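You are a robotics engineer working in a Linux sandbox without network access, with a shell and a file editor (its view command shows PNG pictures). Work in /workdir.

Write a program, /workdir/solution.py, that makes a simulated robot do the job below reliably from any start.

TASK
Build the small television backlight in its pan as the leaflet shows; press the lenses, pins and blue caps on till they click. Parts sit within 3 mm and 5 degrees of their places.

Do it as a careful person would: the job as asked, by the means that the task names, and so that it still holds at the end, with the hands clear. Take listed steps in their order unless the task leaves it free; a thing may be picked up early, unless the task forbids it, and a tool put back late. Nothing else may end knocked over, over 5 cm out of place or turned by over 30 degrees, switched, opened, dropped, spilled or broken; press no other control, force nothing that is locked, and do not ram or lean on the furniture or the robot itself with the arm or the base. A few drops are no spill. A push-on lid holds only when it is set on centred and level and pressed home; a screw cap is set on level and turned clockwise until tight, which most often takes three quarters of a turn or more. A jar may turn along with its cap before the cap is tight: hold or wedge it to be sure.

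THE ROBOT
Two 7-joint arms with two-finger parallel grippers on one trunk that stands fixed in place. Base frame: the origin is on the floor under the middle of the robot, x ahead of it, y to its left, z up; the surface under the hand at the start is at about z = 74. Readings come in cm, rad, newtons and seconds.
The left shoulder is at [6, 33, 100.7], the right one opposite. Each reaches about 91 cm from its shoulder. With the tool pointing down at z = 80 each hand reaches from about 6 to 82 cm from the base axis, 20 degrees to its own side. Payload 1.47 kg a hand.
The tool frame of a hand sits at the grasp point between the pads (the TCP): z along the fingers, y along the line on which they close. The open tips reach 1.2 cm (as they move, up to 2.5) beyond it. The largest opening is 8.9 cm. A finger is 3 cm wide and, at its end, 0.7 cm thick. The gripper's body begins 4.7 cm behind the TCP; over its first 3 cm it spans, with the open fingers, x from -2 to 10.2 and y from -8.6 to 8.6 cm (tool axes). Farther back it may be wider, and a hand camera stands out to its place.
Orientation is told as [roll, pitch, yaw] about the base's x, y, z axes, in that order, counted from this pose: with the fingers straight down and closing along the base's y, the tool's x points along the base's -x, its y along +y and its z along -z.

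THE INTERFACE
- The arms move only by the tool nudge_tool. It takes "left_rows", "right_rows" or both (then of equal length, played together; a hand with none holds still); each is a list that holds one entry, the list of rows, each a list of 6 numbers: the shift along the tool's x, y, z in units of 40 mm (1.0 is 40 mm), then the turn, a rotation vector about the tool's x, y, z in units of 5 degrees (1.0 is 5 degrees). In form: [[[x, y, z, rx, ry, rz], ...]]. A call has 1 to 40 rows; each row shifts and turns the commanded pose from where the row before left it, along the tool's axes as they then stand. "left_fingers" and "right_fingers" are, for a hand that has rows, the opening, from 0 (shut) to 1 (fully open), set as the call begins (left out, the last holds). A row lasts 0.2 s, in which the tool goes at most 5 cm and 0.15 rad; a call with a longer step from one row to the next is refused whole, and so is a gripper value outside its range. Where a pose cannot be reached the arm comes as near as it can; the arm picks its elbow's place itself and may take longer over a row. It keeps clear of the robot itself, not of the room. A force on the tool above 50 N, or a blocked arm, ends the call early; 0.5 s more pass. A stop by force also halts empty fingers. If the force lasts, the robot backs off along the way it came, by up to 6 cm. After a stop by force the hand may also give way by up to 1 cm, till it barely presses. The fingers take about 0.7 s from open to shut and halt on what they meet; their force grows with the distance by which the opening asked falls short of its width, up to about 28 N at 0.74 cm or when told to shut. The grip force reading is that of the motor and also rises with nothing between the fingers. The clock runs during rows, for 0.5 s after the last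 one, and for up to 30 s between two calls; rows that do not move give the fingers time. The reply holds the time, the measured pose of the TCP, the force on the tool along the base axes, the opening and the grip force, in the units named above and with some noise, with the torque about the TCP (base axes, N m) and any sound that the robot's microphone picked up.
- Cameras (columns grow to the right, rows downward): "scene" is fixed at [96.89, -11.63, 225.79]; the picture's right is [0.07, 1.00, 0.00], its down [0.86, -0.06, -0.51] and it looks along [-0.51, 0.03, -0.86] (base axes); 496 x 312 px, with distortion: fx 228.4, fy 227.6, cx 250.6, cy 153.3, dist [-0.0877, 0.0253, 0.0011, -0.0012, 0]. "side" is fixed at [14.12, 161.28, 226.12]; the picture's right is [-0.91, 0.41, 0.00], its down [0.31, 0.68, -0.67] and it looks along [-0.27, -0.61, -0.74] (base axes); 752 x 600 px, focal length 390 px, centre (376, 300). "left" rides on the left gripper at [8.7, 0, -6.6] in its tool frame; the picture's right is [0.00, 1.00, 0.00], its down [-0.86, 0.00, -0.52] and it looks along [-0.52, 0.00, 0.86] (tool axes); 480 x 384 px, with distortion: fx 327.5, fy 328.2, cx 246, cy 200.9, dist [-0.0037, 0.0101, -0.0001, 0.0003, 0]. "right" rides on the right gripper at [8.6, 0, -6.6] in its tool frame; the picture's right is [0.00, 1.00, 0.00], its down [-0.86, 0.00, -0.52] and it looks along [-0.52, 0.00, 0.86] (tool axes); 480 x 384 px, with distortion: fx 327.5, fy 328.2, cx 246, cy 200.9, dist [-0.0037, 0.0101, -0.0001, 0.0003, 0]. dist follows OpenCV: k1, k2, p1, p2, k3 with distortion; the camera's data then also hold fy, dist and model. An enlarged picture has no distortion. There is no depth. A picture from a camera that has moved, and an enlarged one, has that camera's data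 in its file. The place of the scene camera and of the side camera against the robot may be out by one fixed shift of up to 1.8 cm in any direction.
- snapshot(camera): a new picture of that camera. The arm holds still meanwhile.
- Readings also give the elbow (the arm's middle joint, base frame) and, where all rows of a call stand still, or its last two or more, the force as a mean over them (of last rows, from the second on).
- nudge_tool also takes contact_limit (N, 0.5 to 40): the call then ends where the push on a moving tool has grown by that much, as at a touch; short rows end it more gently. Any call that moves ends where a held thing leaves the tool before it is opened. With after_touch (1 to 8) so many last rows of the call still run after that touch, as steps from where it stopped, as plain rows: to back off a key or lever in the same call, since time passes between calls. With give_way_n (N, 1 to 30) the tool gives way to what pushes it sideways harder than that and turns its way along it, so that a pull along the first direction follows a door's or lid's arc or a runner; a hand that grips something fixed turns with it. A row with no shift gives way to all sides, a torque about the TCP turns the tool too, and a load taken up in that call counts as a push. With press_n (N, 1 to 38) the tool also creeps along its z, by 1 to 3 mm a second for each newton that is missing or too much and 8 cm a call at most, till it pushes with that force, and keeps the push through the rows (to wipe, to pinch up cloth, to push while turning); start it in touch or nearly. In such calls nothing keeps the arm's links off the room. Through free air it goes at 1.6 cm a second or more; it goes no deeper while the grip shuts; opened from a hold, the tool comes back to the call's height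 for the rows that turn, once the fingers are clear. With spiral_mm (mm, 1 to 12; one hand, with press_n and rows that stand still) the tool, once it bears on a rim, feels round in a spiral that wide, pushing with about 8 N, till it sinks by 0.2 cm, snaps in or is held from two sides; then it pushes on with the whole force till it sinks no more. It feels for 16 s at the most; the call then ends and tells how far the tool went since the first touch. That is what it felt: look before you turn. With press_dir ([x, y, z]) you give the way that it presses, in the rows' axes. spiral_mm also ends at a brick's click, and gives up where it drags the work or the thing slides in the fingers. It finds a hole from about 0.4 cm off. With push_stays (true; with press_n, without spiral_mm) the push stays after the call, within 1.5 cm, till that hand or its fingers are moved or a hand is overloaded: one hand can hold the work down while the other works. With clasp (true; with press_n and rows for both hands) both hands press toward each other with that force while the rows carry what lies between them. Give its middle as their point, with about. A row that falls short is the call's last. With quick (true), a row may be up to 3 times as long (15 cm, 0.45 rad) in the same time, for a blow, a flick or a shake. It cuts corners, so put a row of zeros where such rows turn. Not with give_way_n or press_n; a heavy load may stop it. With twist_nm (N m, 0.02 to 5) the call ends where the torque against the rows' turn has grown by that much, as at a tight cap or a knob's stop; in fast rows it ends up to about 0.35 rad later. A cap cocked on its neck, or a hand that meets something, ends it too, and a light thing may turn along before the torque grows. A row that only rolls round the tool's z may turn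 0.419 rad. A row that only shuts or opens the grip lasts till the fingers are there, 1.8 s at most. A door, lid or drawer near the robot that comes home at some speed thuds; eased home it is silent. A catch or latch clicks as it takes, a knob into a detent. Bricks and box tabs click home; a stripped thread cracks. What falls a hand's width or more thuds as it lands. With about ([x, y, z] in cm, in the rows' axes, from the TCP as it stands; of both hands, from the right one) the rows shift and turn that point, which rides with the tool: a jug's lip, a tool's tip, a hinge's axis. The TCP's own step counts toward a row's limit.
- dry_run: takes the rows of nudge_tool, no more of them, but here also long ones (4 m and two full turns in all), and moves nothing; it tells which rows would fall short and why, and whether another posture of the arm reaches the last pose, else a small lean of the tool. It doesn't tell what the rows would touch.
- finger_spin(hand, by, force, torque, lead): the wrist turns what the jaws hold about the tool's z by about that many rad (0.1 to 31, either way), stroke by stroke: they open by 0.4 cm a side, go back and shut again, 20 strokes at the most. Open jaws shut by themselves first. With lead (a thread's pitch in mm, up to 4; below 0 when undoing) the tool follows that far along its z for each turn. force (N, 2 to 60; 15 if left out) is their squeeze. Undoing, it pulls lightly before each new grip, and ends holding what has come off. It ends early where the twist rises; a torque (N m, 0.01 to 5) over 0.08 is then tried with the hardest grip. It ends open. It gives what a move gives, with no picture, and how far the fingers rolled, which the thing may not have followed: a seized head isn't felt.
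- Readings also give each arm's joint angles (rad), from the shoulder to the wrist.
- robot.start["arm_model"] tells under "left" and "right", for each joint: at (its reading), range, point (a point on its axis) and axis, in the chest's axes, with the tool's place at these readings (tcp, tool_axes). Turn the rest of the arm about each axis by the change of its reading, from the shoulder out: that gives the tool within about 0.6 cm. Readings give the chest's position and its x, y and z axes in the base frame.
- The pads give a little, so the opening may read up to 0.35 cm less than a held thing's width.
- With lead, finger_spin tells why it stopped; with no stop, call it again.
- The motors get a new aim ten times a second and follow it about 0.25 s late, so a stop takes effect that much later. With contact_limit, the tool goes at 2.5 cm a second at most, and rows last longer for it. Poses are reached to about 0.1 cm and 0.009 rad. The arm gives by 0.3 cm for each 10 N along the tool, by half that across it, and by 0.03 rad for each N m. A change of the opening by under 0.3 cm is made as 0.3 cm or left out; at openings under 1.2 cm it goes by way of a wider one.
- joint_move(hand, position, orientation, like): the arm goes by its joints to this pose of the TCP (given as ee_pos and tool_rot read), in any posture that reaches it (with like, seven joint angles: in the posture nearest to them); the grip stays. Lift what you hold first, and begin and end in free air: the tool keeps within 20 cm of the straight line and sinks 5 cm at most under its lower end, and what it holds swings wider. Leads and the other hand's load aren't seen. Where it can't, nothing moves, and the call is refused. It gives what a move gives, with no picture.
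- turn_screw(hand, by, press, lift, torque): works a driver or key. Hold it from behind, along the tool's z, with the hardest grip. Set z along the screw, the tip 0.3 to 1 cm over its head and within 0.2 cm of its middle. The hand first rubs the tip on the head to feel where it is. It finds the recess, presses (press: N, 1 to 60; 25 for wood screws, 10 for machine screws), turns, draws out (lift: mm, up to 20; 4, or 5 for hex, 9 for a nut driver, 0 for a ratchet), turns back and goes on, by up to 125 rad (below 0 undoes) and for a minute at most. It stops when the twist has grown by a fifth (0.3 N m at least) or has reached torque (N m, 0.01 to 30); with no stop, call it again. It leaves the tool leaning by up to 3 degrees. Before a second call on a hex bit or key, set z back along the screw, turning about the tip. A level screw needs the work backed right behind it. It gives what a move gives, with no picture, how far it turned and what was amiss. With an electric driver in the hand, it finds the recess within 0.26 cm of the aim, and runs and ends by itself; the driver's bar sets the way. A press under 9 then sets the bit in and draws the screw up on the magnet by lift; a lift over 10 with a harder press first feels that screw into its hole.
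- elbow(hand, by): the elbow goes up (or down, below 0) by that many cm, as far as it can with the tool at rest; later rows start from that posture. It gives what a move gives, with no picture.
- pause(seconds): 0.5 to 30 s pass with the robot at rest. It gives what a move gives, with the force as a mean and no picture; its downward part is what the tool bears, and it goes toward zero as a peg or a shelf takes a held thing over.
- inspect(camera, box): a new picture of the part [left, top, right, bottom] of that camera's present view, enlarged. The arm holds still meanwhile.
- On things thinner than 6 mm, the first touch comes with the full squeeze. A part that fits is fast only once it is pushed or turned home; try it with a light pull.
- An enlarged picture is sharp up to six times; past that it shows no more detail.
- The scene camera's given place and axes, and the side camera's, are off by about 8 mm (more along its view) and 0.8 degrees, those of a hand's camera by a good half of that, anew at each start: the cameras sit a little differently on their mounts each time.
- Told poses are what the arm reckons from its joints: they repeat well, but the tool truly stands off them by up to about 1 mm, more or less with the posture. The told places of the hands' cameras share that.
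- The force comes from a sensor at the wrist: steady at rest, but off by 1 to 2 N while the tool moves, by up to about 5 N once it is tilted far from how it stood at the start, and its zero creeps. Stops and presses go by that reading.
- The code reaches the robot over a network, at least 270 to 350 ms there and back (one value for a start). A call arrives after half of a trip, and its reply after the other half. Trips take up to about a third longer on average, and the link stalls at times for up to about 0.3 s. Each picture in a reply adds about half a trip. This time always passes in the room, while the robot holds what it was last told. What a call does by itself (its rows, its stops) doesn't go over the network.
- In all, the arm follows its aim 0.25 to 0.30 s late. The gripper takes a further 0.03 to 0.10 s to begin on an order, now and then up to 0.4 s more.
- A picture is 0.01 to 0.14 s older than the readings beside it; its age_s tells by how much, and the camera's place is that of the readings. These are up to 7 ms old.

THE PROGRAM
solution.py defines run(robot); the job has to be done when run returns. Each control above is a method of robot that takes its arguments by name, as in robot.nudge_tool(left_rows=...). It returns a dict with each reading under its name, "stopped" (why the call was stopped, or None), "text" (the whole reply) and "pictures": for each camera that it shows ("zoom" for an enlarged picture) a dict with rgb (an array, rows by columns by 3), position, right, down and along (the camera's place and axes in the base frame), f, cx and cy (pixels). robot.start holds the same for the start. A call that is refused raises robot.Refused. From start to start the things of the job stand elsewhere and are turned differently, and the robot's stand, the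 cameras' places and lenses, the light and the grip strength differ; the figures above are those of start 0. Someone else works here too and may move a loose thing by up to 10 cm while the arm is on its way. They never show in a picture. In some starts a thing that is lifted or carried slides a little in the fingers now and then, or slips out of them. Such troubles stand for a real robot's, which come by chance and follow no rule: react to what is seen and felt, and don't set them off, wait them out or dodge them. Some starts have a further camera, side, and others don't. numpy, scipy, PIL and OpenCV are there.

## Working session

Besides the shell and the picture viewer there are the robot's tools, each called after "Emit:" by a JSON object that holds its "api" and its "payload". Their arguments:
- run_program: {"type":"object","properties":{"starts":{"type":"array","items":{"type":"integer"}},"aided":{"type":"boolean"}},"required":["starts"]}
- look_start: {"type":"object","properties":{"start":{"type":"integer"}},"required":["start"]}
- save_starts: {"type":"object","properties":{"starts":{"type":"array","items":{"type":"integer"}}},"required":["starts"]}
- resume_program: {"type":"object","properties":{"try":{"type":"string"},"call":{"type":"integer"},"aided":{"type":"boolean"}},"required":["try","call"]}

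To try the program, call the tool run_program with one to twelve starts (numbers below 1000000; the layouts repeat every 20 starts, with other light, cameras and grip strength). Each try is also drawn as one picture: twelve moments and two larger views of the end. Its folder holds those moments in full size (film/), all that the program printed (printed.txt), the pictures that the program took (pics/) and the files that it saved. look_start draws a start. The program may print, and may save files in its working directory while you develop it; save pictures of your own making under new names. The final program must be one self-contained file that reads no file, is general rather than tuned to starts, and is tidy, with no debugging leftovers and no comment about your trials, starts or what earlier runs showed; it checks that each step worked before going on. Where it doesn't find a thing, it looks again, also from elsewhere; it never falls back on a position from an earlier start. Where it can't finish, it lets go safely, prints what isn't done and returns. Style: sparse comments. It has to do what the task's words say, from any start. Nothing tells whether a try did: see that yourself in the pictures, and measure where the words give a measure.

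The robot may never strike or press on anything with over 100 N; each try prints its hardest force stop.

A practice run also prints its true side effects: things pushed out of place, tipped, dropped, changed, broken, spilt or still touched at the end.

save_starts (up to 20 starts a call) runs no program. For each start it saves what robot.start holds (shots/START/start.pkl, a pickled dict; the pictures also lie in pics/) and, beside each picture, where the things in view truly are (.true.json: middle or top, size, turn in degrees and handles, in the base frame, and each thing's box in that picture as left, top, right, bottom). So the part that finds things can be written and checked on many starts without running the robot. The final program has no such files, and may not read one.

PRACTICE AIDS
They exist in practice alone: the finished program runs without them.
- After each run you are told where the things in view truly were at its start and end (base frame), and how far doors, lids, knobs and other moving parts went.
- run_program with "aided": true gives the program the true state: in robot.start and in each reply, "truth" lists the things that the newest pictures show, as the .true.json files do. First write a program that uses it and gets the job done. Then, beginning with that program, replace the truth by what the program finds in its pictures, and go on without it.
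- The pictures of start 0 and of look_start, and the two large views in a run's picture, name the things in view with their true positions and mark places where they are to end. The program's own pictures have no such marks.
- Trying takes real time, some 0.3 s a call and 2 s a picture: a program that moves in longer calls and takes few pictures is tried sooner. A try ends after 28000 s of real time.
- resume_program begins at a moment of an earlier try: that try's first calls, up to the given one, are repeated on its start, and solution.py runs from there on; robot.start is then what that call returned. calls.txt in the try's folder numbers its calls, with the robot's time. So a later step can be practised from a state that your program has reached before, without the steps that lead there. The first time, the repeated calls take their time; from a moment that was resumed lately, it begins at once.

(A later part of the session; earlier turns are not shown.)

```bash
cd /workdir && cat src/30_hand.py
```

```text
OPEN = 8.9


def tip_at(width):
    """How far the fingertips stand beyond the TCP at this opening."""
    return -2.85 + np.sqrt(5.4 ** 2 - (width / 2 - 0.95) ** 2)


def hand_boxes(width):
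    """The hand as boxes (low corner, high corner) in tool axes, the two finger plates first."""
    h, tip = width / 2, tip_at(width)
    halves = [((-1.5, h, tip - 4.0), (1.5, h + 0.76, tip)),
              ((-1.0, h, tip - 4.5), (1.0, h + 1.4, tip - 1.1)),
              ((-1.6, h, tip - 5.5), (1.6, h + 2.4, tip - 3.2)),
              ((-1.8, h, -5.5), (1.8, 5.5 + 0.35 * width, tip - 5.2))]
    boxes = [box for a, b in halves for box in ((a, b), ((a[0], -b[1], a[2]), (b[0], -a[1], b[2])))]
    boxes += [((-2.2, -6.0, -8.0), (2.2, 6.0, -4.7)), ((2.2, -4.6, -10.0), (10.4, 4.6, -4.7)),
              ((-4.0, -5.5, -24.0), (4.0, 5.5, -8.0))]
    return [(np.array(a, float), np.array(b, float)) for a, b in boxes]


@functools.lru_cache(None)
def hand_points(shut, wide):
    """Points on the hand while it closes from wide to shut: those near the fingertips, and the others."""
    boxes = hand_boxes(wide)
    tip = (tip_at(shut) + tip_at(wide)) / 2
    near = np.vstack([box_points(vec(-1.5, shut / 2 + 0.13, tip - 2.5), vec(1.5, wide / 2 + 0.76, tip), 0.22),
                      box_points(boxes[2][0] + (0, 0.76, 1.4), boxes[2][1], 0.3)])
    return np.vstack([near, near * vec(1, -1, 1)]), np.vstack([box_points(a, b, 1.1) for a, b in boxes[4:]])


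def open_fingers():
    h, tip = 4.44, 1.27
    one = np.vstack([line((1.5, h + 0.753, tip - 1.7), (1.5, h + 0.753, tip - 0.4), -1, step=0.16),
                     line((1.4, h + 0.62, tip - 0.12), (1.4, h + 0.28, tip - 0.12), -1, step=0.06),
                     line((0.9, h + 0.046, tip - 0.12), (-0.9, h + 0.046, tip - 0.12), -1, step=0.18),
                     line((-1.45, h - 0.007, tip - 0.7), (-1.45, h - 0.007, tip - 2.8), -1, step=0.2)])
    return Shape(one, one * vec(1, -1, 1, 1, -1, 1, -1, 1, 1, 1))


def attitude(rot):
    """The (az, tilt, roll) that aim turns into these axes."""
    az, tilt, roll = Rotation.from_matrix(rot @ np.diag([1.0, -1.0, -1.0])).as_euler("ZYX", degrees=True)
    return vec(az, -tilt, roll)


class Setback(Exception):
    """A step didn't work; the part is taken up afresh."""


class Cramped(Setback):
    """The fingers can't get at the part as it lies."""


class Lost(Setback):
    """The part has to be looked for."""

    def __init__(self, thing, why):
        super().__init__(why)
        self.thing = thing


class Arm:
    def __init__(self, robot, side):
        self.robot, self.side = robot, side
        self.sign = 1 if side == "left" else -1
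        self.shoulder = vec(*robot.start["chest position"]) + robot.start["arm_model"][side]["point"][0]
        self.clicked = self.dropped = False
        self.read(robot.start)
        self.goal = self.at
        self.asked = OPEN
        self.lens = View(robot.start["pictures"][side])
        self.mount = self.at.inv() @ self.lens.told
        self.fix, self.calibrated = Pose(), False
        self.load = self.hold = self.grasp = self.origin = None

    def read(self, reply):
        value = lambda name: np.array(reply[f"{self.side}_{name}"], float)
        rot = Rotation.from_euler("xyz", value("tool_rot")).as_matrix() @ np.diag([-1.0, 1.0, -1.0])
        self.at = Pose(value("ee_pos"), rot)
        self.width, self.force, self.joints = float(value("grip_width")), value("force"), value("joint angles")
        self.reply = reply
        self.dropped |= "left the tool" in (reply.get("stopped") or "")
        self.clicked |= any(row.startswith("heard") and ("snap" in row or "click" in row) for row in reply["text"].splitlines())

    @property
    def eye(self):
        return self.mount @ self.fix

    def bearing(self, p):
        return heading(p - self.shoulder)

    def posture(self, p, rot):
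        """For many tool poses, with the elbow up: the reach to spare, the wrist's place, its bend and its twist."""
        z, dot = rot[:, :, 2], lambda a, b: np.sum(a * b, axis=1, keepdims=True)
        hub = p - 24.68 * z
        fore = unit(hub - self.shoulder)
        for k in range(3):
            ahead = unit(fore - dot(fore, z) * z)
            d = hub - 7.6 * ahead - self.shoulder
            span = np.sqrt(dot(d, d))
            slack = 64.89 - span[:, 0] if k == 0 else slack
            along = np.clip((span ** 2 + 29.76 ** 2 - 35.12 ** 2) / (2 * span), -29.76, 29.76)
            fore = unit(d - along * d / span - np.sqrt(29.76 ** 2 - along ** 2) * unit(UP - d * d[:, 2:] / span ** 2))
        bend = np.degrees(np.arccos(np.clip(dot(fore, z)[:, 0], -1, 1)))
        twist = np.degrees(np.arctan2(dot(ahead, rot[:, :, 1]), dot(ahead, rot[:, :, 0]))[:, 0])
        return slack, self.shoulder + d, bend, twist

    def strain(self, p, rot):
        """How awkward each of these tool poses is; infinite where the arm can't take it."""
        slack, _, bend, twist = self.posture(p, rot)
        cost = (twist / 110) ** 4 + 0.4 * np.maximum(4 - slack, 0) + 0.08 * np.maximum(22 - bend, 0)
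        return np.where((slack > 0.8) & (np.abs(twist) < 145), cost, np.inf)

    def clearance(self, heights, tool, shut, wide):
        """By how much the hand stands clear above everything at this pose."""
        near, far = hand_points(round(shut, 1), round(wide, 1))
        gap = heights.gap(tool(near))
        if gap < -2.5:
            return gap
        wrist = self.posture(tool.p[None], tool.R[None])[1] + disc(5.0, -5.5)[::151]
        return min(gap, heights.gap(tool(far), True) - 0.3, heights.gap(wrist, True) - 1.0)

    def play(self, poses, width=None, rest=0, **options):
        """Runs the tool through the poses, one a row; returns whether it got to the end."""
        if width is not None:
            self.asked = width
            options[f"{self.side}_fingers"] = float(np.clip(width / OPEN, 0, 1))
        poses = list(poses) + [poses[-1] if poses else self.goal] * rest
        for k in range(0, len(poses), 40):
            part = poses[k:k + 40]
            steps = [a.inv() @ b for a, b in zip([self.goal] + part, part)]
            rows = [np.r_[step.p / 4, np.degrees(rotvec_of(step.R)) / 5].tolist() for step in steps]
            self.read(self.robot.nudge_tool(**{f"{self.side}_rows": [rows]}, **options))
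            self.goal = part[-1]
            if self.reply["stopped"] or "press_n" in options or "out of reach" in self.reply["text"]:
                self.goal = self.at
                return False
        if norm(self.at.p - self.goal.p) > 0.3 and norm(self.force) < 3.5:
            self.goal = self.at
        return True

    def path(self, start, end, step=4.0, pivot=None):
        """Poses from start to end; the pivot (tool axes) goes straight and the wrist turns its safe way round."""
        pivot = vec(0, 0, 2.5) if pivot is None else pivot
        a, b = attitude(start.R), attitude(end.R)
        for angles, pose in ((a, start), (b, end)):
            bearing = self.bearing(pose.p)
            angles[0] = bearing + wrap(angles[0] - bearing)
        p, q = start(pivot), end(pivot)
        n = int(max(1, np.ceil(norm(q - p) / step), np.ceil(np.abs(b - a).sum() / 7.5)))
        rots = [(t, aim(*(a + t * (b - a)))) for t in np.arange(1, n + 1) / n]
        return [Pose(p + t * (q - p) - rot @ pivot, rot) for t, rot in rots]

    def move(self, *poses, step=4.0, pivot=None, **options):
        ends = (self.goal,) + poses
        return self.play([p for a, b in zip(ends, poses) for p in self.path(a, b, step, pivot)], **options)

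    def settle(self, pose, points, tolerance):
        """Takes out what the arm falls short of the pose by, as felt at these points of the tool."""
        point = points.mean(0)
        for gain in (0.9, 0.7, 0.5, 0.5):
            miss, twist = pose(point) - self.at(point), rotvec_of(pose.R @ self.at.R.T)
            misses = np.abs(pose(points) - self.at(points)).max(0)
            if norm(miss) > 1.0 or norm(misses[:2]) < tolerance and misses[2] < 0.15:
                break
            rot = turn(gain * twist) @ self.goal.R
            self.play([Pose(self.goal(point) + gain * miss - rot @ point, rot)])

    def lower(self, depth, step, limit, sway=0.0):
        """Goes down, circling by the sway, till the depth or a touch; returns whether it touched."""
        n = max(1, int(np.ceil(depth / step)))
        start = self.goal
        rows = [start.shifted(rot_z(50 * k) @ EX * sway * min(1, k / 3, (n - k) / 3) - depth * k / n * UP) for k in range(1, n + 1)]
        return not self.play(rows, contact_limit=limit)

    @property
    def down(self):
        """The way to push for an upright force; its slant makes up for the one at which the arm gives."""
        return unit(-UP - 0.36 * unit(flat(self.at.p - self.shoulder)))

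    def press(self, force, rows, poses=(), **options):
        self.play(poses, rest=rows, press_n=force, press_dir=(self.down @ self.goal.R).tolist(), **options)

    def circle(self, radius):
        """Circles ever wider under a light push, so that a peg and its hole find each other."""
        start = self.goal
        self.press(2.5, 2, [start.shifted(rot_z(60 * k) @ EX * radius * min(1, k / 14, (24 - k) / 3)) for k in range(1, 25)])

    def click(self):
        self.press(30, 5)
        print("      pressed", self.force, self.at.p)  # DEV
        self.press(1.5, 4)

    def rise(self, height, step=1.0):
        self.move(self.goal.shifted(height * UP), step=step)

    def grip(self, width):
        self.play([], width=width, rest=3 + int(abs(width - self.width) / 2.5))

    def take(self, thing, grasp):
        self.load, self.hold, self.grasp = thing, self.at.inv() @ thing.pose, grasp
        self.origin, self.held_width, self.dropped = self.at, self.width, False

    def release(self, spare):
        self.load = None
        self.grip(self.width + spare)

    def check_load(self):
        if self.load and (self.dropped or self.width < min(self.held_width, self.grasp.width) - 0.45):
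            thing, self.load = self.load, None
            thing.pose = self.at @ self.hold
            raise Lost(thing, "it slipped out of the fingers")

    def is_at(self, pose):
        return norm(self.at.p - pose.p) < 0.7 and norm(rotvec_of(self.at.R @ pose.R.T)) < 0.05

    def unwind(self, pose):
        """Goes to the pose by the joints, with the elbow up and the wrist untwisted."""
        bearing = self.bearing(pose.p)
        twist = wrap(attitude(pose.R)[0] - bearing)
        like = [-self.sign * np.radians(bearing), 0.2, 0.0, 2.0, 0.0, 0.8, self.sign * np.radians(twist)]
        rpy = Rotation.from_matrix(pose.R @ np.diag([-1.0, 1.0, -1.0])).as_euler("xyz")
        self.read(self.robot.joint_move(hand=self.side, position=pose.p.tolist(), orientation=rpy.tolist(),
                                        like=[float(v) for v in like]))
        self.goal = self.at

    def picture(self, points=None, margin=0.0):
        """A new view, enlarged about the points if there are any."""
        if points is None:
            pic = self.robot.snapshot(camera=self.side)["pictures"][self.side]
        else:
            lens = self.lens
            q = (self.at @ self.eye).inv()(np.reshape(points, (-1, 3)))
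            uv, pad = lens.pixels(q), margin * lens.f[0] / max(q[:, 2].min(), 5)
            size = lens.size * np.clip(np.max((np.ptp(uv, axis=0) + 2 * pad) / lens.size), 1 / 6, 1)
            low = np.clip((uv.min(0) + uv.max(0) - size) / 2, 0, lens.size - size)
            box = [int(round(v)) for v in (*low, *(low + size))]
            pic = self.robot.inspect(camera=self.side, box=box)["pictures"]["zoom"]
        view = View(pic, self.fix)
        view.tool = view.told @ self.mount.inv()
        self.mask(view)
        return view

    def mask(self, view):
        view.hidden[:] = 0
        for low, high in hand_boxes(self.width)[:8]:
            view.cover((view.pose @ self.eye.inv())(box_points(low - 0.02, high + 0.02, 9.0)))

    def calibrate(self, views):
        """Finds how the camera truly sits from the outline of the open fingers in these views."""
        fingers = open_fingers()
        for view in views:
            view.hidden[:] = 0
        scene = lambda x: [(v, (self.mount @ Pose().stepped(x)).inv(), fingers) for v in views[:4]]
        x, traces, _ = align(scene, [0.35, 0.35, 0.7, 0.008, 0.008, 0.008], (1.8, 0.4, 0.15, 0.1), 3000)
        score = support(traces)[0]
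        if score > 0.55:
            self.fix, self.calibrated = Pose().stepped(x), True
        for view in views:
            view.pose = view.told @ self.fix
            self.mask(view)

    def facing(self, point, az, tilt, distance, low=0.0):
        """The tool pose from which the camera sees the point at this distance, low degrees under its middle."""
        rot = aim(az, tilt)
        ray = self.eye.R @ vec(0, np.sin(np.radians(low)), np.cos(np.radians(low)))
        return Pose(point - rot @ (self.eye.p + distance * ray), rot)
```

```bash
cd /workdir && cat src/34_grasps.py
```

```text
class Grasp:
    """A way to hold a thing: the tool's pose in the thing's axes, the opening on it and the opening before.

    The fingers may stop short by give; those of a thin grasp bear on the ground as they close."""

    def __init__(self, cost, pose, width, spare=0.7, give=0.0, use="fit", thin=False):
        self.cost, self.pose, self.width, self.wide = cost, pose, width, width + spare
        self.give, self.use, self.thin = give, use, thin


def pinch(rot, grip, avoid, edge=0, margin=0.1):
    """The pose of the fingertips whose pads best cover grip and keep off avoid; edge moves them to one side."""
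    middle = grip.mean(0)
    grip, avoid = (grip - middle) @ rot, (avoid - middle) @ rot
    x = np.arange(-3.0, 3.0, 0.04)[:, None]
    tip = np.where(np.abs(avoid[:, 0] - x) < 1.5 + margin, avoid[:, 2] - margin, 9.0).min(1)
    tip = np.minimum(tip, grip[:, 2].max() + 0.7)
    depth = np.minimum(1.5 - np.abs(grip[:, 0] - x), tip[:, None] - grip[:, 2])
    cover = np.clip(depth, -0.05, 0.4).mean(1)
    k = np.argmax(cover - (0.5 if edge else 0.002) * np.abs(x[:, 0] - edge))
    return Pose(middle + rot @ vec(x[k, 0], 0, tip[k]), rot), cover[k]


def behind_tips(pose, width):
    return pose.shifted(-tip_at(width) * pose.axis)


def by_corner(point, rot, tilt, width):
    """The tool pose that has the lowest corner of the fingertips at the point."""
    return Pose(point - rot @ vec(-1.5 * np.sign(tilt), 0, tip_at(width)), rot)


def strip_grasps():
    """Askew, the fingers only hold a strip that has air under it."""
    for end, tilt, skew, u in itertools.product((0, 180), (29, 22, 15, 37, 45, 54, -15, -28), (0, -13, 13, -26, 26),
                                                np.arange(-4.2, 4.9, 1.0)):
        pose = by_corner(rot_z(end) @ vec(u, 0, -0.55 if skew else -0.2), aim(end + skew, tilt), tilt, 1.8)
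        cost = abs(tilt - 29) / 14 + abs(skew) / 6 + ((u + 2.2) / 2.0) ** 2 * (1 if u < -2 else 0.5)
        width = 1.8 / np.cos(np.radians(skew)) + 1.5 * np.sin(np.radians(abs(skew)))
        for spare in (0.9, 0.45):
            yield Grasp(cost + 0.6 / spare, pose, 1.8, width - 1.8 + spare, 0.1 if skew else 0.33, thin=not skew)


def frame_grasps():
    """The best ones have a corner hole right under the camera."""
    places = [(u, -6.6, 0) for u in (0, -2.5, 2.5, -4.5, 4.5, -7, 7)] + [(10.6, v, 90) for v in (0, -2.5, 2.5)]
    for half, (u, v, way), end, tilt, roll in itertools.product((0, 180), places, (0, 180), (0, 12, 25, 38), (0, -12, 12)):
        pose = by_corner(vec(u, v, 0.2), aim(way + end, tilt, roll), tilt, 1.6)
        pose = pose.shifted(-1.3 * np.sign(tilt) * flat(pose.R[:, 0]))
        ahead = (6.6 if way else 10.6) - (v if way else u) * (-1 if end else 1)
        cost = tilt / 25 + abs(roll) / 3 + way / 30 + min(abs(ahead - 6.1) / 1.5, 3)
        yield Grasp(cost, lying(0, 0, 0, half) @ pose, 1.6, 1.2, 0.1)


def diffuser_grasps():
    tab = np.array([(u, 0, 0.1) for u in np.arange(11.7, 13.3, 0.2)])
    avoid = np.array([(11.5, 0, z) for z in np.arange(-2, 0.3, 0.1)] + [(u, 0, -1.2) for u in np.arange(8, 18, 0.1)])
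    for half, end, tilt, roll in itertools.product((0, 180), (0, 180), (0, 15, 30, 42), (0, -10, 10, -20, 20)):
        pose = pinch(aim(end, tilt, roll), tab, avoid)[0]
        yield Grasp(tilt / 25 + abs(roll) / 3 + end / 360, lying(0, 0, 0, half) @ behind_tips(pose, 2.4), 2.4, 1.2)
    for half, end, tilt, skew in itertools.product((0, 180), (0, 180), (30, 45), (-30, -15, 15, 30)):
        pose = by_corner(vec(12.6, 0, -0.5), aim(end + skew, tilt), tilt, 2.4)
        yield Grasp(abs(skew) / 5, lying(0, 0, 0, half) @ pose, 2.4, 1.6, use="shift")
    for half in (0, 180):
        yield Grasp(8, lying(0, 0, 0, half) @ by_corner(vec(11.6, 0, -0.2), aim(0, 8), 8, 2.4), 2.4, 1.2, 0.33, thin=True)


def reflector_grasps():
    places = [(u, -5.85, 0) for u in (0, -2, 2, -4, 4, -6, 6)] + [(9.85, v, 90) for v in (0, -2, 2)]
    for half, (u, v, way), end, tilt in itertools.product((0, 180), places, (0, 180), (0, 15, 30, 42)):
        wall = Pose((u, v, 1.78), rot_z(way) @ rot_x(26))
        pose = wall @ by_corner(vec(0, 0, -0.7 - tilt / 60), aim(end, tilt), tilt, 0.5)
        yield Grasp(tilt / 12 + (np.hypot(u, v) - 5.85) / 3, lying(0, 0, 0, half) @ pose, 0.1, 1.3)


# For each round kind: the stretches (from, to, radius) by which it can be gripped, the best first, and the
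# height that the pads must stay above when it goes in, and by how much they may stop short.
WAISTS = {LENS: ([(0.1, 0.58, 0.88)], 0.02, 0.38), CAP: ([(0.15, 1.05, 0.65)], 0.15, 0.6),
          PIN: ([(0.4, 1.05, 0.42), (0.02, 0.11, 0.7), (-0.35, -0.1, 0.2)], 0.13, 0.25)}
# The leans at which it rests, each with the leans from which it settles there.
RESTS = {LENS: [(0, 0, 45), (90, 80, 97), (180, 140, 180)], CAP: [(0, 0, 33), (90, 60, 122), (180, 147, 180)],
         PIN: [(38.5, 32, 46), (106, 62, 150), (180, 151, 180)]}
STROKES = {LENS: 74, CAP: 66, PIN: 66}


def ground_line(kind, rot, down):
    """Points along the plane on which the turned part would stand if this way were down."""
    reach = np.max(kind.solid[::7] @ rot.T @ down)
    return reach * down + np.outer(np.arange(-5, 5, 0.05), np.cross(EY, down))


@functools.lru_cache(None)
def round_pinch(kind, lean, tilt, skew, waist, use, edge):
    """A tool pose in the axes of a part that leans toward the camera's side, and how well the pads cover it."""
    low, high, radius = WAISTS[kind][0][waist]
    rot, tool = rot_z(skew) @ rot_y(lean), aim(0, tilt)
    points = kind.solid[np.hypot(kind.solid[:, 0], kind.solid[:, 1]) > radius + 0.1] @ rot.T
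    avoid = [points[np.abs(points[:, 1]) > radius - 0.05], ground_line(kind, rot, -UP)]
    if use == "fit":
        avoid.append(rot @ (WAISTS[kind][1] * UP) + np.outer(np.arange(-5, 5, 0.05), rot[:, 0]))
    elif use == "turn":
        avoid.append(ground_line(kind, rot, rot_y(STROKES[kind] - tilt) @ -UP))
    pose, cover = pinch(tool, np.outer(np.linspace(low, high, 7), rot[:, 2]), np.vstack(avoid), edge)
    return Pose(rot=rot.T) @ behind_tips(pose, 2 * radius), cover


def round_grasps(kind, pose):
    lean = round(angle(pose.axis, UP))
    level = min(lean, 180 - lean) < 12
    lean = 180 * (lean > 90) if level else lean
    turns = [(az, 1) for az in range(0, 360, 12)] if level else [(heading(pose.axis), 1), (heading(pose.axis), -1)]
    for (az, side), tilt, skew, waist in itertools.product(turns, (25, 15, 32, 39, 46, 54, 7, 0, -10), (0,) if level else (0, -15, 15, -30, 30),
                                                           range(len(WAISTS[kind][0]))):
        stance = rot_z(az) @ rot_y(lean) @ rot_z(90 - 90 * side)
        use, cost = "shift", abs(tilt - 25) / 25
        if waist == 0 and not skew and -8 <= tilt + side * lean <= 50:
            best = 15 if kind is LENS else 25
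            use, cost = "fit", abs(tilt - best) / 40 + abs(tilt + side * lean - best) / 25
        elif side > 0 and abs(skew) < 20 and (waist == 0 or lean > 150):
            ends = [rest for rest, _, high in RESTS[kind] if lean - (STROKES[kind] - tilt) <= high and rest < lean - 25]
            use, cost = ("turn", abs(tilt) / 25) if ends else (use, cost)
        for edge in (0, -1.1, 1.1):
            tool, cover = round_pinch(kind, side * lean, tilt, skew, waist, use, edge)
            ways = [(1.0, 0), (0.5, 0)] + [(1.0, -14), (1.0, 14)] * (use == "shift" and not edge)
            for spare, roll in ways if cover > 0.08 else ():
                rolled = tool @ Pose((0, 0, 2.5), rot_x(roll)) @ Pose((0, 0, -2.5))
                yield Grasp(cost + 6 * (0.4 - cover) + abs(skew) / 8 + abs(roll) / 5 + waist + 0.7 / spare + abs(edge),
                            Pose(rot=pose.R.T @ stance) @ rolled, 2 * WAISTS[kind][0][waist][2], spare + abs(skew) / 25,
                            WAISTS[kind][2], use)


@functools.lru_cache(None)
def fixed_grasps(kind):
    return list({STRIP: strip_grasps, FRAME: frame_grasps, DIFFUSER: diffuser_grasps, REFLECTOR: reflector_grasps}[kind]())


def stack(poses):
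    return np.array([p.p for p in poses]), np.array([p.R for p in poses])


# For each kind: its seats in the pan, how far above its seat it first meets anything, how far above it may
# be let go, and how far the fingers open to let go.
SEATS = {STRIP: ([lying(u, 0, BED, 90) for u in BEDS], 0.6, 0.15, 0.8),
         LENS: ([lying(u, v, BED + 0.16) for u, v in LEDS], 0.2, 0.1, 0.8),
         REFLECTOR: ([lying(0, 0, BED + 0.16)], 1.9, 1.8, 0.9),
         PIN: ([lying(u, v, SOCKET + 0.01) for u, v in SOCKETS], 0.55, 0.1, 0.8),
         DIFFUSER: ([lying(0, 0, RIM)], POST_TOP - RIM, 0.1, 0.8),
         FRAME: ([lying(0, 0, RIM + 0.2)], POST_TOP - RIM - 0.2, 0.2, 0.8),
         CAP: ([lying(u, v, RIM + 1.1) for u, v in POSTS], POST_TOP - RIM - 1.1, 0.1, 0.8)}


def plan_seat(arm, heights, pan, kind, hold, width, seats):
    """The easiest (cost, seat, turn about it) for a part that sits at hold in the tool's axes, or None."""
    turns = range(0, 360, 12) if kind.round else (0, 180)
    options = [(seat, yaw) for seat in seats for yaw in turns]
    back = hold.inv()
    p, rot = stack([pan @ seat @ lying(0, 0, 0, yaw) for seat, yaw in options])
    p, rot = p + rot @ back.p, rot @ back.R
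    costs = arm.strain(p, rot) + np.where((rot[:, 2, 2] < -0.55) & (rot[:, 2, 0] > -0.5), 0, np.inf)
    if kind is LENS:
        costs += 1.5 * (np.abs(rot[:, :, 1] @ pan.R[:, 0]) > 0.88)
    for k in np.argsort(costs)[:40]:
        if np.isfinite(costs[k]):
            gap = arm.clearance(heights, Pose(p[k], rot[k]), width, width + SEATS[kind][3])
            if gap > -SEATS[kind][2]:
                return costs[k] - 2 * min(gap, 0), *options[k]
    return None


def lookout(arm, target):
    """The tool pose over the load's seat from which the camera sees past the load."""
    kind = arm.load.kind
    tool = target.shifted((SEATS[kind][1] + 2.2) * UP) @ arm.hold.inv()
    ahead, aside = unit(flat(tool.R[:, 0])), unit(flat(tool.R[:, 1]))
    if kind is STRIP:
        spin = 18 * np.sign(wrap(arm.bearing(tool.p) - heading(ahead)))
        return lying(*target.p, spin) @ Pose(-target.p) @ tool
    if kind is FRAME:
        return tool.shifted(2.0 * aside * np.sign(aside @ (arm.shoulder - tool.p)))
    return tool.shifted((8.0 if kind is DIFFUSER and arm.hold.p[0] > 3 else -2.0) * ahead)


def ways_out(heights, thing):
    """How much of a strip lies under other things, and the level shifts that free it, the shortest first."""
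    under = thing.pose(slab(5.1, 0.9, 0.0)[::11])
    covered = heights.at(under) > under[:, 2] + 0.65
    own, ways = Heights(np.zeros_like(heights.z), [thing]) if covered.any() else None, []
    for way in range(0, 360, 15) if covered.any() else ():
        shifts = np.outer(np.arange(0.3, 7.0, 0.3), rot_z(thing.pose.yaw + way) @ EX)
        trail = under + shifts[:, None]
        rise = heights.at(trail) - under[:, 2]
        blocked = np.maximum.accumulate(np.mean((rise > 0.3) & (own.close[cells(trail)] == 0), axis=1) > 0.004)
        free = np.flatnonzero(~blocked[2:] & np.all(rise[:-2] < 0.65, axis=1))
        ways += list(shifts[free[:1] + 2])
    return covered.mean(), sorted(ways, key=norm)


def plan_pick(arms, heights, thing, pan, seats, present=None):
    """The easiest (cost, arm, grasp) for the thing, or None; present is an (arm, tool pose) to keep near to.

    Without seats the thing is only to be moved."""
    kind = thing.kind
    grasps = list(round_grasps(kind, thing.pose)) if kind.round else fixed_grasps(kind)
    covered, ways = ways_out(heights, thing) if kind is STRIP else (0.0, [])
    if not grasps or covered > (0.45 if ways else 0.03):
        return None
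    p, rot = stack([g.pose for g in grasps])
    p, rot = thing.pose(p), thing.pose.R @ rot
    detour = {"fit": 0.0, "turn": 8.0, "shift": 16.0} if seats else {"fit": 0.0, "turn": 0.0, "shift": 2.0}
    own = np.array([g.cost + detour[g.use] for g in grasps])
    own[(rot[:, 2, 2] > -0.55) | (rot[:, 2, 0] < -0.4)] = np.inf
    unlike = lambda tool: np.linalg.norm(p - tool.p, axis=1) + 3 * np.linalg.norm(rot - tool.R, axis=(1, 2))
    for tool in thing.missed:
        own += 5 * np.exp(-unlike(tool) / 2.5)
    best, onward = None, {}
    for arm in arms:
        costs = own + arm.strain(p, rot)
        if present:
            costs += 0.3 * np.minimum(unlike(present[1]), 4) if arm is present[0] else 1.5
        for k in np.argsort(costs)[:4000]:
            if costs[k] >= (best[0] if best else np.inf):
                break
            grasp, tool = grasps[k], Pose(p[k], rot[k])
            gap = arm.clearance(heights, tool, grasp.width, grasp.wide)
            if gap < -grasp.give:
                continue
            cost = costs[k] - 6 * min(gap, 0) - 40 * min(gap + 0.22, 0)
            if grasp.use == "fit" and seats:
                key = (arm.side, *np.round(rot[k, 2], 2)) if kind.round else (arm.side, *np.round(grasp.pose.p, 2))
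                if key not in onward:
                    onward[key] = plan_seat(arm, heights, pan, kind, grasp.pose.inv(), grasp.width, seats)
                cost += onward[key][0] if onward[key] else detour["shift"]
            if not best or cost < best[0]:
                best = cost, arm, grasp
    return best


def plan_rest(arm, helper, bench, spared):
    """The tool pose at which to set the load down, well away from the spared things and handy for the helper."""
    kind, hold, heights = arm.load.kind, arm.hold, bench.heights(arm.load)
    small = kind.round or kind is STRIP
    taken = (heights.z > bench.table + 0.01) | swell((Heights(bench.level, spared).z > bench.table).astype(np.uint8), 2.5 if small else 0.5)
    top = bench.top if small else swell(bench.top, 2.0)
    room = cv2.distanceTransform(top & (1 - taken), cv2.DIST_L2, 5) * CELL
    spots = grid(1.5, 0.0).reshape(-1, 3)
    spots = spots[(room[cells(spots)] > 2.0) & (np.linalg.norm(spots - flat(helper.shoulder), axis=1) < 76)]
    _, tilt, roll = attitude(arm.origin.R if kind.round else hold.R.T)
    stances = [(0.0, tilt, roll)]
    if arm.grasp.use == "turn":
        lean = lambda t: angle(aim(0, t) @ hold.axis, UP)
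        stances = [(0.1 * abs(lean(t) - rest), t, 0) for t in range(30, STROKES[kind] + 5, 2) for rest, low, high in RESTS[kind]
                   if low <= lean(t) <= high and rest < lean(tilt) - 25] + [(20.0, tilt, roll)]
    rots = [(cost, aim(az, t, r)) for cost, t, r in stances for az in range(0, 360, 15)]
    away = np.degrees(np.arctan2(*(spots - helper.shoulder)[:, 1::-1].T))
    far = np.linalg.norm(spots - flat(helper.shoulder), axis=1)
    handy = 0.3 * np.maximum(np.abs(far - 56) - 7, 0) + 0.02 * np.linalg.norm(spots - flat(arm.goal.p), axis=1)
    p, rot, costs = [], [], []
    for cost, r in rots:
        part = Pose(r @ hold.p, r @ hold.R)
        points = part(kind.solid[::len(kind.solid) // (40 if kind.round else 300) + 1]) - flat(part(kind.middle))
        least = room[cells(spots[:, None] + points)].min(1)
        own = cost + handy + np.where(least > 0.4, 0.8 * np.maximum(3.5 - least, 0) ** 2, np.inf)
        if kind.round and 20 < angle(part.axis, UP) < 160:
            own += 0.06 * np.maximum(np.abs(wrap(heading(part.axis) - away)) - 80, 0)
        p.append(spots - flat(part(kind.middle)) + (bench.table - part(kind.underside)[:, 2].min()) * UP)
        rot.append(np.broadcast_to(r, (len(spots), 3, 3)))
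        costs.append(own)
    p, rot, costs = np.vstack(p), np.vstack(rot), np.concatenate(costs)
    costs += arm.strain(p, rot)
    for k in np.argsort(costs)[:3000]:
        if np.isfinite(costs[k]) and arm.clearance(heights, Pose(p[k], rot[k]), arm.width, arm.width + 1.2) > (-0.35 if kind.round else -0.7):
            return Pose(p[k], rot[k])
    return arm.origin


def sweep(middle, shift, spin):
    """The steps of a shift along the bench with a spin about the middle."""
    count = int(norm(shift) / 0.4 + abs(spin) / 4)
    return [lying(*(middle + t * shift), t * spin) @ Pose(-middle) for t in np.arange(1, count + 1) / count]


def plan_slide(arms, heights, thing, steps, spin):
    """An (arm, tool pose, opening) with which the fingertips can take the thing through the steps, or None."""
    pose, middle, width = thing.pose, thing.middle, 7.6 if spin else 0.0
    if thing.kind is STRIP:
        points = [pose((u, 0, 0.16)) for u in ((0,) if spin else (0, -1.2, 1.2, -4, 4))]
    else:
        points = [vec(*middle[:2], pose(thing.kind.underside)[:, 2].max() - 0.3 * (thing.kind is PIN))]
    turns = (-90, 90) if spin else (0, -35, 35, -70, 70, -100, 100)
    for point, tilt, turned, arm in itertools.product(points, (20, 12, 32, -12, 39, 46), turns, arms):
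        tool = by_corner(point, aim(turned + (pose.yaw if spin else arm.bearing(middle)), tilt), tilt, width)
        way = [tool] + [step @ tool for step in steps[::-3]]
        if arm.strain(*stack(way)).max() < 2 and all(arm.clearance(heights, p, width, width) > 0.05 for p in way):
            return arm, tool, width
    return None


def plan_drag(arms, bench, thing, seats):
    """The drag (cost, steps, arm, tool pose, opening) to where the thing is the easiest to take, or None."""
    kind, pose, heights, top = thing.kind, thing.pose, bench.heights(thing), bench.top
    if kind is STRIP:
        under = pose(slab(4.9, 0.7, 0.0)[::23])
        moves = [(d, 0) for d in (2.5, 4, 7, 11, 16)] + [(d, spin) for d in (2, 4, 7) for spin in (-25, 25, -40, 40, -60, 60)]
    else:
        under, moves = pose(kind.middle + 0.8 * (kind.underside - kind.middle)), [(1.2, 0), (2.4, 0), (4, 0)]
    efforts = sorted((0.4 * distance + 4 / distance + abs(spin) / 12, distance, spin) for distance, spin in moves)
    best = None
    for (effort, distance, spin), way in itertools.product(efforts, range(0, 360, 30)):
        if best and effort + 2 > best[0] or distance * abs(np.sin(np.radians(way))) > 7.1:
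            continue
        steps = sweep(thing.middle, rot_z(pose.yaw + way) @ EX * distance, spin)
        trail = np.array([step(under) for step in steps])
        ground = heights.at(trail)
        ceiling = np.minimum(np.minimum.accumulate(ground), under[:, 2] + 0.1) + 0.12
        base, there = ground[-1].max(), steps[-1] @ pose
        if np.all(ground[1:] < ceiling[1:]) and top[cells(trail)].all() and np.mean(ground[-1] > base - 0.15) > 0.8:
            there = resting(kind, there.R, there(kind.middle), base) if kind.round else lying(*there.p[:2], base, there.yaw)
            plan = plan_pick(arms, heights, Thing(kind, there), bench.pan.pose, seats)
            cost = effort + (plan[0] if plan else 60)
            slide = (not best or cost < best[0]) and plan_slide(arms, heights, thing, steps, spin)
            best = (cost, steps, *slide) if slide else best
    return best
```

```bash
cd /workdir && cat src/40_moves.py src/42_measure.py
```

```text
SWEEPS = [[(76, 30), (50, 30), (50, 6), (76, 6), (76, -12), (50, -12), (50, -34), (76, -34), (76, -56), (50, -56)],
          [(82, 42), (62, 42), (44, 42), (44, 18), (63, 18), (84, 18), (83, -3), (63, -3), (44, -3), (44, -24),
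           (63, -24), (84, -24), (84, -45), (63, -45), (44, -45), (55, -66), (76, -66)]]


class Crew:
    """The two arms over the bench: getting about and looking."""

    def __init__(self, robot):
        self.robot = robot
        self.arms = [Arm(robot, "left"), Arm(robot, "right")]
        self.bench = Bench(74.0)
        self.busy = None

    def nearest(self, point):
        return min(self.arms, key=lambda arm: norm(flat(point - arm.shoulder)))

    def rest_pose(self, arm):
        return Pose((55, 58 * arm.sign, self.bench.table + 21), aim(20 * arm.sign, 15))

    def park(self):
        arm, self.busy = self.busy, None
        if arm and not self.cross(arm, self.rest_pose(arm)):
            self.untangle(arm)

    def untangle(self, arm):
        """Brings the joints back to the middle of their range, by way of a pose with the upper arm upright."""
        rest = self.rest_pose(arm)
        self.cross(arm, rest.shifted(vec(-6, -3 * arm.sign, 1)), margin=4.0)
        arm.rise(max(0.0, self.bench.table + 18 - arm.goal.p[2]), 2.0)
        try:
            arm.unwind(rest)
        except self.robot.Refused:
            print(f"the {arm.side} arm keeps its posture")

    def cross(self, arm, goal, width=None, margin=1.6):
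        """Takes the hand and its load up, across and down, clear of everything; returns whether it got there."""
        heights = self.bench.heights(arm.load)
        wide = max(arm.width, width or 0)
        near, far = hand_points(round(wide, 1), round(wide, 1))
        gaps = []
        for pose in [arm.goal] + arm.path(arm.goal, goal, 2.0):
            gaps += [heights.gap(pose(near[::3]), True), heights.gap(pose(far), True)]
            if arm.load:
                gaps.append(heights.gap((pose @ arm.hold)(arm.load.kind.underside), True))
        lift = max(0.0, margin - min(gaps)) * UP
        start = arm.goal.shifted(lift)
        if wide > arm.width + 3 and gaps[0] < 4:
            arm.move(start.shifted(2 * UP), step=2.0)
        rise = arm.path(arm.goal, start, 1.5) + [start] if start.p[2] > arm.goal.p[2] + 0.2 else []
        arm.play(rise + arm.path(start, goal.shifted(lift), 3.0 if arm.load else 4.5), width=width)
        arm.check_load()
        if norm(flat(arm.at.p - goal.p)) > 1.5 or norm(rotvec_of(arm.at.R @ goal.R.T)) > 0.15:
            return False
        if norm(arm.goal.p - goal.p) > 0.01:
            arm.move(goal, step=1.5)
            arm.check_load()
        return arm.is_at(goal)

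    def travel(self, arm, goal, width=None):
        if self.busy is not arm:
            self.park()
        self.busy = arm
        if goal.p[2] < self.bench.table + 15 and (abs(arm.joints[2]) > 1.9 or abs(arm.joints[4]) > 2.4) and not arm.load:
            print("      untangle", arm.joints)  # DEV
            self.untangle(arm)
        if not self.cross(arm, goal, width):
            print("      fell short", arm.at.p - goal.p, arm.joints)  # DEV
            self.untangle(arm)
            if not self.cross(arm, goal, width, 2.5):
                raise Setback("the arm can't get there")

    def overview(self, places, distance=32):
        """A view from above of each place."""
        views = {arm: [] for arm in self.arms}
        for x, y in places:
            point = vec(x, y, self.bench.table)
            arm = self.nearest(point)
            tries = [arm.facing(point, az, tilt, distance) for az, tilt in ((0, 31), (arm.bearing(point), 38), (arm.bearing(point), 50))]
            pose = next((p for p, cost in zip(tries, arm.strain(*stack(tries))) if cost < 1.5), tries[-1])
            if self.busy is not arm:
                self.park()
            self.busy = arm
            if not self.cross(arm, pose, OPEN) and norm(arm.at.p - pose.p) > 5:
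                self.untangle(arm)
                self.cross(arm, pose, OPEN)
            views[arm].append(arm.picture())
        for arm, own in views.items():
            if own and not arm.calibrated:
                arm.calibrate(own)
        return [view for own in views.values() for view in own]

    def survey(self):
        for arm in self.arms:
            arm.unwind(Pose((44, 47 * arm.sign, self.bench.table + 24), aim(0, 25)))
        bench, views = self.bench, []
        for sweep in SWEEPS:
            views += self.overview(sweep)
            for kind in COUNTS:
                if kind is LENS:
                    bench.chart(views)
                bench.find(views, kind)
            if not any(bench.missing(kind) for kind in (PAN, STRIP, REFLECTOR, DIFFUSER, FRAME)):
                break
        bench.chart(views)

    def search(self, kind, about=None):
        """Looks for parts of this kind, first about a point and then all over the bench; returns whether any turned up."""
        bench, views, known = self.bench, [], len(self.bench.all(kind))
        nearby = [] if about is None else [[(np.clip(about[0] + dx, 44, 84), about[1] + dy) for dx, dy in ((-4, 5), (5, 0), (-4, -5))]]
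        for sweep in nearby + SWEEPS:
            fresh = self.overview(sweep, 32 if len(sweep) > 3 or not kind.round else 25)
            views = fresh if len(views) < 5 else views + fresh
            bench.find(views, kind, True, about)
            print("   search", kind.name, [(t.pose.p.round(1), round(t.pose.score, 2)) for t in bench.all(kind)[known:]])  # DEV
            if len(bench.all(kind)) > known:
                bench.chart(fresh)
                return True
        return False
def has_hole(views, pose):
    """Whether the end of a cap that shows best is its open one, and which end that is (0 or 1)."""
    ends = [(view, end) for view in views for end in (0, 1)]
    view, end = max(ends, key=lambda e: (2 * e[1] - 1) * pose.axis @ unit(e[0].pose.p - pose.p))
    inner, outer = [tint([view], pose(ring(0, 0, 1.19 * end, r)[:, :3]), vec(0.2, 0.4, 0.4)) for r in (0.17, 0.48)]
    return np.nanmedian(outer) - np.nanmean(inner) > 0.15, end


def remeasure(thing, heights, doubt=0.0):
    """The thing's pose in its close views, or None if it isn't where it was; doubt lets a poorer match pass."""
    kind, views, pose = thing.kind, thing.views, thing.pose
    if kind.round:
        return remeasure_round(views, kind, pose, heights, doubt)
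    if kind is STRIP:
        return remeasure_strip(views, pose, heights)
    found = fit(views, kind.shape, pose, (0.5, 0.5, 0.1, 0.5, 0.5, 2), (1.0, 0.4, 0.15, 0.1))
    print("      large", round(found.score, 2), found.p, angle(found.axis, UP))  # DEV
    found = levelled(views, kind, kind.shape, found, heights)
    return found if found.score > 0.45 else None


def bearing_height(heights, kind, pose):
    """The height of what a round part rests on."""
    points = pose(exposed(kind, pose.R).solid[::9])
    levels = np.percentile(heights.at(points), (25, 50, 75), method="nearest")
    return float(min(levels, key=lambda z: abs(z - points[:, 2].min())))


def remeasure_round(views, kind, pose, heights, doubt):
    middle = pose(exposed(kind, pose.R).middle)
    for view in views:
        view.hidden |= heights.shade(view, middle[2] + 0.45)
    shown = lambda view: np.mean(view.holds(view.project(pose(kind.solid[::9]))))
    views = [view for view in sorted(views[::-1], key=lambda v: -round(shown(v), 1)) if shown(view) > 0.4] or views
    found = None
    for shift in np.vstack([np.zeros(3), ring(0, 0, 0, 0.7, n=6)[:, :3]]):
        if found is None or found.score < 0.62:
            other = fit_round(views, kind, middle + shift, bearing_height(heights, kind, pose.shifted(shift)), pose)
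            found = other if found is None or other.score > found.score else found
    lean = min(RESTS[kind], key=lambda rest: abs(rest[0] - angle(found.axis, UP)))[0]
    rested = resting(kind, rot_z(heading(found.axis)) @ rot_y(lean), found(kind.middle), bearing_height(heights, kind, found))
    rested = fit(views, exposed(kind, rested.R).shape, rested, (0.1, 0.1, 0.03, 0, 0, 5), (0.2, 0.1), 120)
    rested.score = likeness(views, kind, rested)
    print("      round", round(found.score, 2), round(angle(found.axis, UP)), round(rested.score, 2), found(kind.middle), rested(kind.middle))  # DEV
    found = rested if rested.score > found.score - 0.04 else found
    if found.score < (0.56 if kind is LENS else 0.48) - doubt:
        return None
    if kind is CAP:
        hole, end = has_hole(views, found)
        if hole == bool(end):
            return found @ Pose(1.19 * UP, rot_x(180))
    return found


def remeasure_strip(views, pose, heights):
    for view in views:
        view.hidden |= heights.shade(view, pose(STRIP.hull)[:, 2].max() + 0.2)
    pose = pose if pose.axis[2] > 0 else overturned(pose)
    starts = [pose] + [Pose(pose.p + dz * UP, aim_strip(pose) @ rot_x(roll)) for dz in (-0.6, 0, 0.6) for roll in (-25, 0, 25)]
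    starts += [pose @ Pose(u * EX) for u in (-1.2, 1.2)]
    fits = [fit(views, STRIP_FRONT, start, (0.3, 0.3, 0.3, 7, 7, 2), (0.6, 0.3, 0.15, 0.08), 300) for start in starts]
    found = max(fits, key=lambda f: f.score + 0.1 * lit(views, f))
    print("      strip", round(found.score, 2), lit(views, found), found.p, angle(found.axis, UP))  # DEV
    if shows_back(views, found):
        found = fit(views, STRIP_BACK, found, (0.1, 0.1, 0.2, 5, 2, 1), (0.3, 0.15, 0.08), 300)
        print("      back", round(found.score, 2), found.p, angle(found.axis, UP))  # DEV
        return overturned(levelled(views, STRIP, STRIP_BACK, found, heights, 0.14)) if found.score > 0.5 else None
    found = levelled(views, STRIP, STRIP_FRONT, found, heights)
    return found if found.score > (0.72, 0.5, 0.35)[lit(views, found)] else None


def levelled(views, kind, shape, pose, heights, gap=0.0):
    """The pose lying level, this gap over what is under it, if that suits the views about as well."""
    bases = set(gap + np.percentile(heights.at(pose(kind.underside)), (20, 60, 94), method="nearest"))
    fits = [fit(views, shape, lying(*pose.p[:2], z, pose.yaw), (0.2, 0.2, 0, 0, 0, 1), (0.5, 0.2, 0.08), 300)
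            for z in bases if abs(z - pose.p[2]) < 0.7]
    best = max(fits, key=lambda f: f.score, default=pose)
    print("      level", round(best.score, 2), best.p)  # DEV
    if best.score > pose.score - 0.08:
        return best
    if angle(pose.axis, UP) < 4 and abs(best.p[2] - pose.p[2]) < 0.25:
        pose.p[2], pose.R = best.p[2], rot_z(pose.yaw)
    return pose


def aim_strip(pose):
    """The strip's axes without its roll about its length."""
    along = pose.R[:, 0]
    return rot_z(heading(along)) @ rot_y(angle(along, UP) - 90)


def landmarks(bench):
    """The edges by which the pan is placed, as far as it is built."""
    fitted = lambda kind: [t for t in bench.all(kind) if t.seat is not None]
    if fitted(FRAME):
        return Shape(moved(FRAME.shape.rows, fitted(FRAME)[0].seat))
    if fitted(DIFFUSER):
        return Shape(moved(DIFFUSER.shape.rows, fitted(DIFFUSER)[0].seat))
    if fitted(REFLECTOR):
        return Shape(loop(oblong(11.27, 7.27), RIM), *[ring(u, v, SOCKET, 0.21, -1, 16) for u, v in SOCKETS])
    covered = [t.seat.p[0] for t in fitted(STRIP)]
    return Shape(RIM_EDGES, BED_EDGES[[all(abs(u - c) > 1.2 for c in covered) for u in BED_EDGES[:, 0]]])


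def moved(rows, pose):
    return np.c_[pose(rows[:, :3]), rows[:, 3:6] @ pose.R.T, rows[:, 6], rows[:, 7:] @ pose.R.T]


def shroud(view, kind, pose):
    """Leaves out of the view what the part hides."""
    bars = [((-11.4, v - 0.8), (11.4, v + 0.8)) for v in (-6.6, 6.6)] + [((u - 0.8, -7.4), (u + 0.8, 7.4)) for u in (-10.6, 10.6)]
    plates = [((-11.1, -7.1), (11.1, 7.1)), ((-13.3, -1.2), (13.3, 1.2))]
    low, high = kind.hull.min(0), kind.hull.max(0)
    for a, b in {FRAME: bars, DIFFUSER: plates}.get(kind, [(low[:2], high[:2])]):
        points = pose(box_points(vec(*a, low[2]), vec(*b, high[2]), 1.0))
        ahead = points[(points - view.pose.p) @ view.pose.axis > 1.0]
        if len(ahead):
            view.cover(ahead)


def measure_hold(view, kind, hold):
    """How the part sits in the hand: as it was taken, unless another pose suits the view clearly better."""
    wide = {LENS: (0.3, 0.04, 0.05, 0, 0, 0), STRIP: (0.4, 0.15, 0.4, 4, 8, 3)}.get(kind, (0.3, 0.04, 0.3, 1, 10, 1) if kind.round else (0.4, 0.3, 0.3, 3, 3, 2))
    held = kind.shape
    if kind is STRIP:
        held = STRIP_FRONT if (view.tool @ hold).axis[2] > 0 else Shape(moved(STRIP_BACK.rows, OVERTURN))
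    elif kind in (LENS, CAP):
        held = Shape(held.edges((view.tool @ hold).inv()(view.pose.p)))
    loose = fit([view], held, hold, wide, (0.7, 0.35, 0.15, 0.07), axes=view.tool)
    level = Pose(view.tool.p)
    start = level.inv() @ view.tool @ hold
    firm = fit([view], held, start, (0.1, 0.1, 0, 0, 0, 0 if kind.round else 1), (0.3, 0.15, 0.07), axes=level)
    print("      hold firm %.2f" % firm.score, firm.p - start.p, round(wrap(firm.yaw - start.yaw), 2), "loose %.2f" % loose.score, view.tool.R @ (loose.p - hold.p), np.degrees(rotvec_of(loose.R @ hold.R.T)))  # DEV
    return loose if loose.score > firm.score + 0.09 else view.tool.inv() @ level @ firm


def measure_pan(views, bench, turning=1.0):
    leeway = (0.3, 0.3, 0.05, 0.1 * turning, 0.1 * turning, turning)
    return fit(views, landmarks(bench), bench.pan.pose, leeway, (0.9, 0.4, 0.2, 0.1))


def measure_seat(view, bench, kind, seat):
    """The seat as placed by what lies right at it."""
    if kind is LENS:
        strip = min((t.seat for t in bench.all(STRIP)), key=lambda s: norm(s.p - (bench.pan.pose.inv() @ seat).p))
        marks = moved(STRIP.shape.rows, seat.inv() @ bench.pan.pose @ strip)
        marks = np.vstack([marks[np.abs(marks[:, 1]) < 3], ring(0, 0, 0.1, 0.245, 0, 30)])
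    elif kind is PIN:
        marks = ring(0, 0, 0, 0.21, -1, 24)
    else:
        return seat
    found = fit([view], Shape(marks), seat, (0.08, 0.08, 0, 0, 0, 0), (0.25, 0.1))
    print("      seat %.2f" % found.score, found.p - seat.p)  # DEV
    return found if found.score > 0.4 else seat
```

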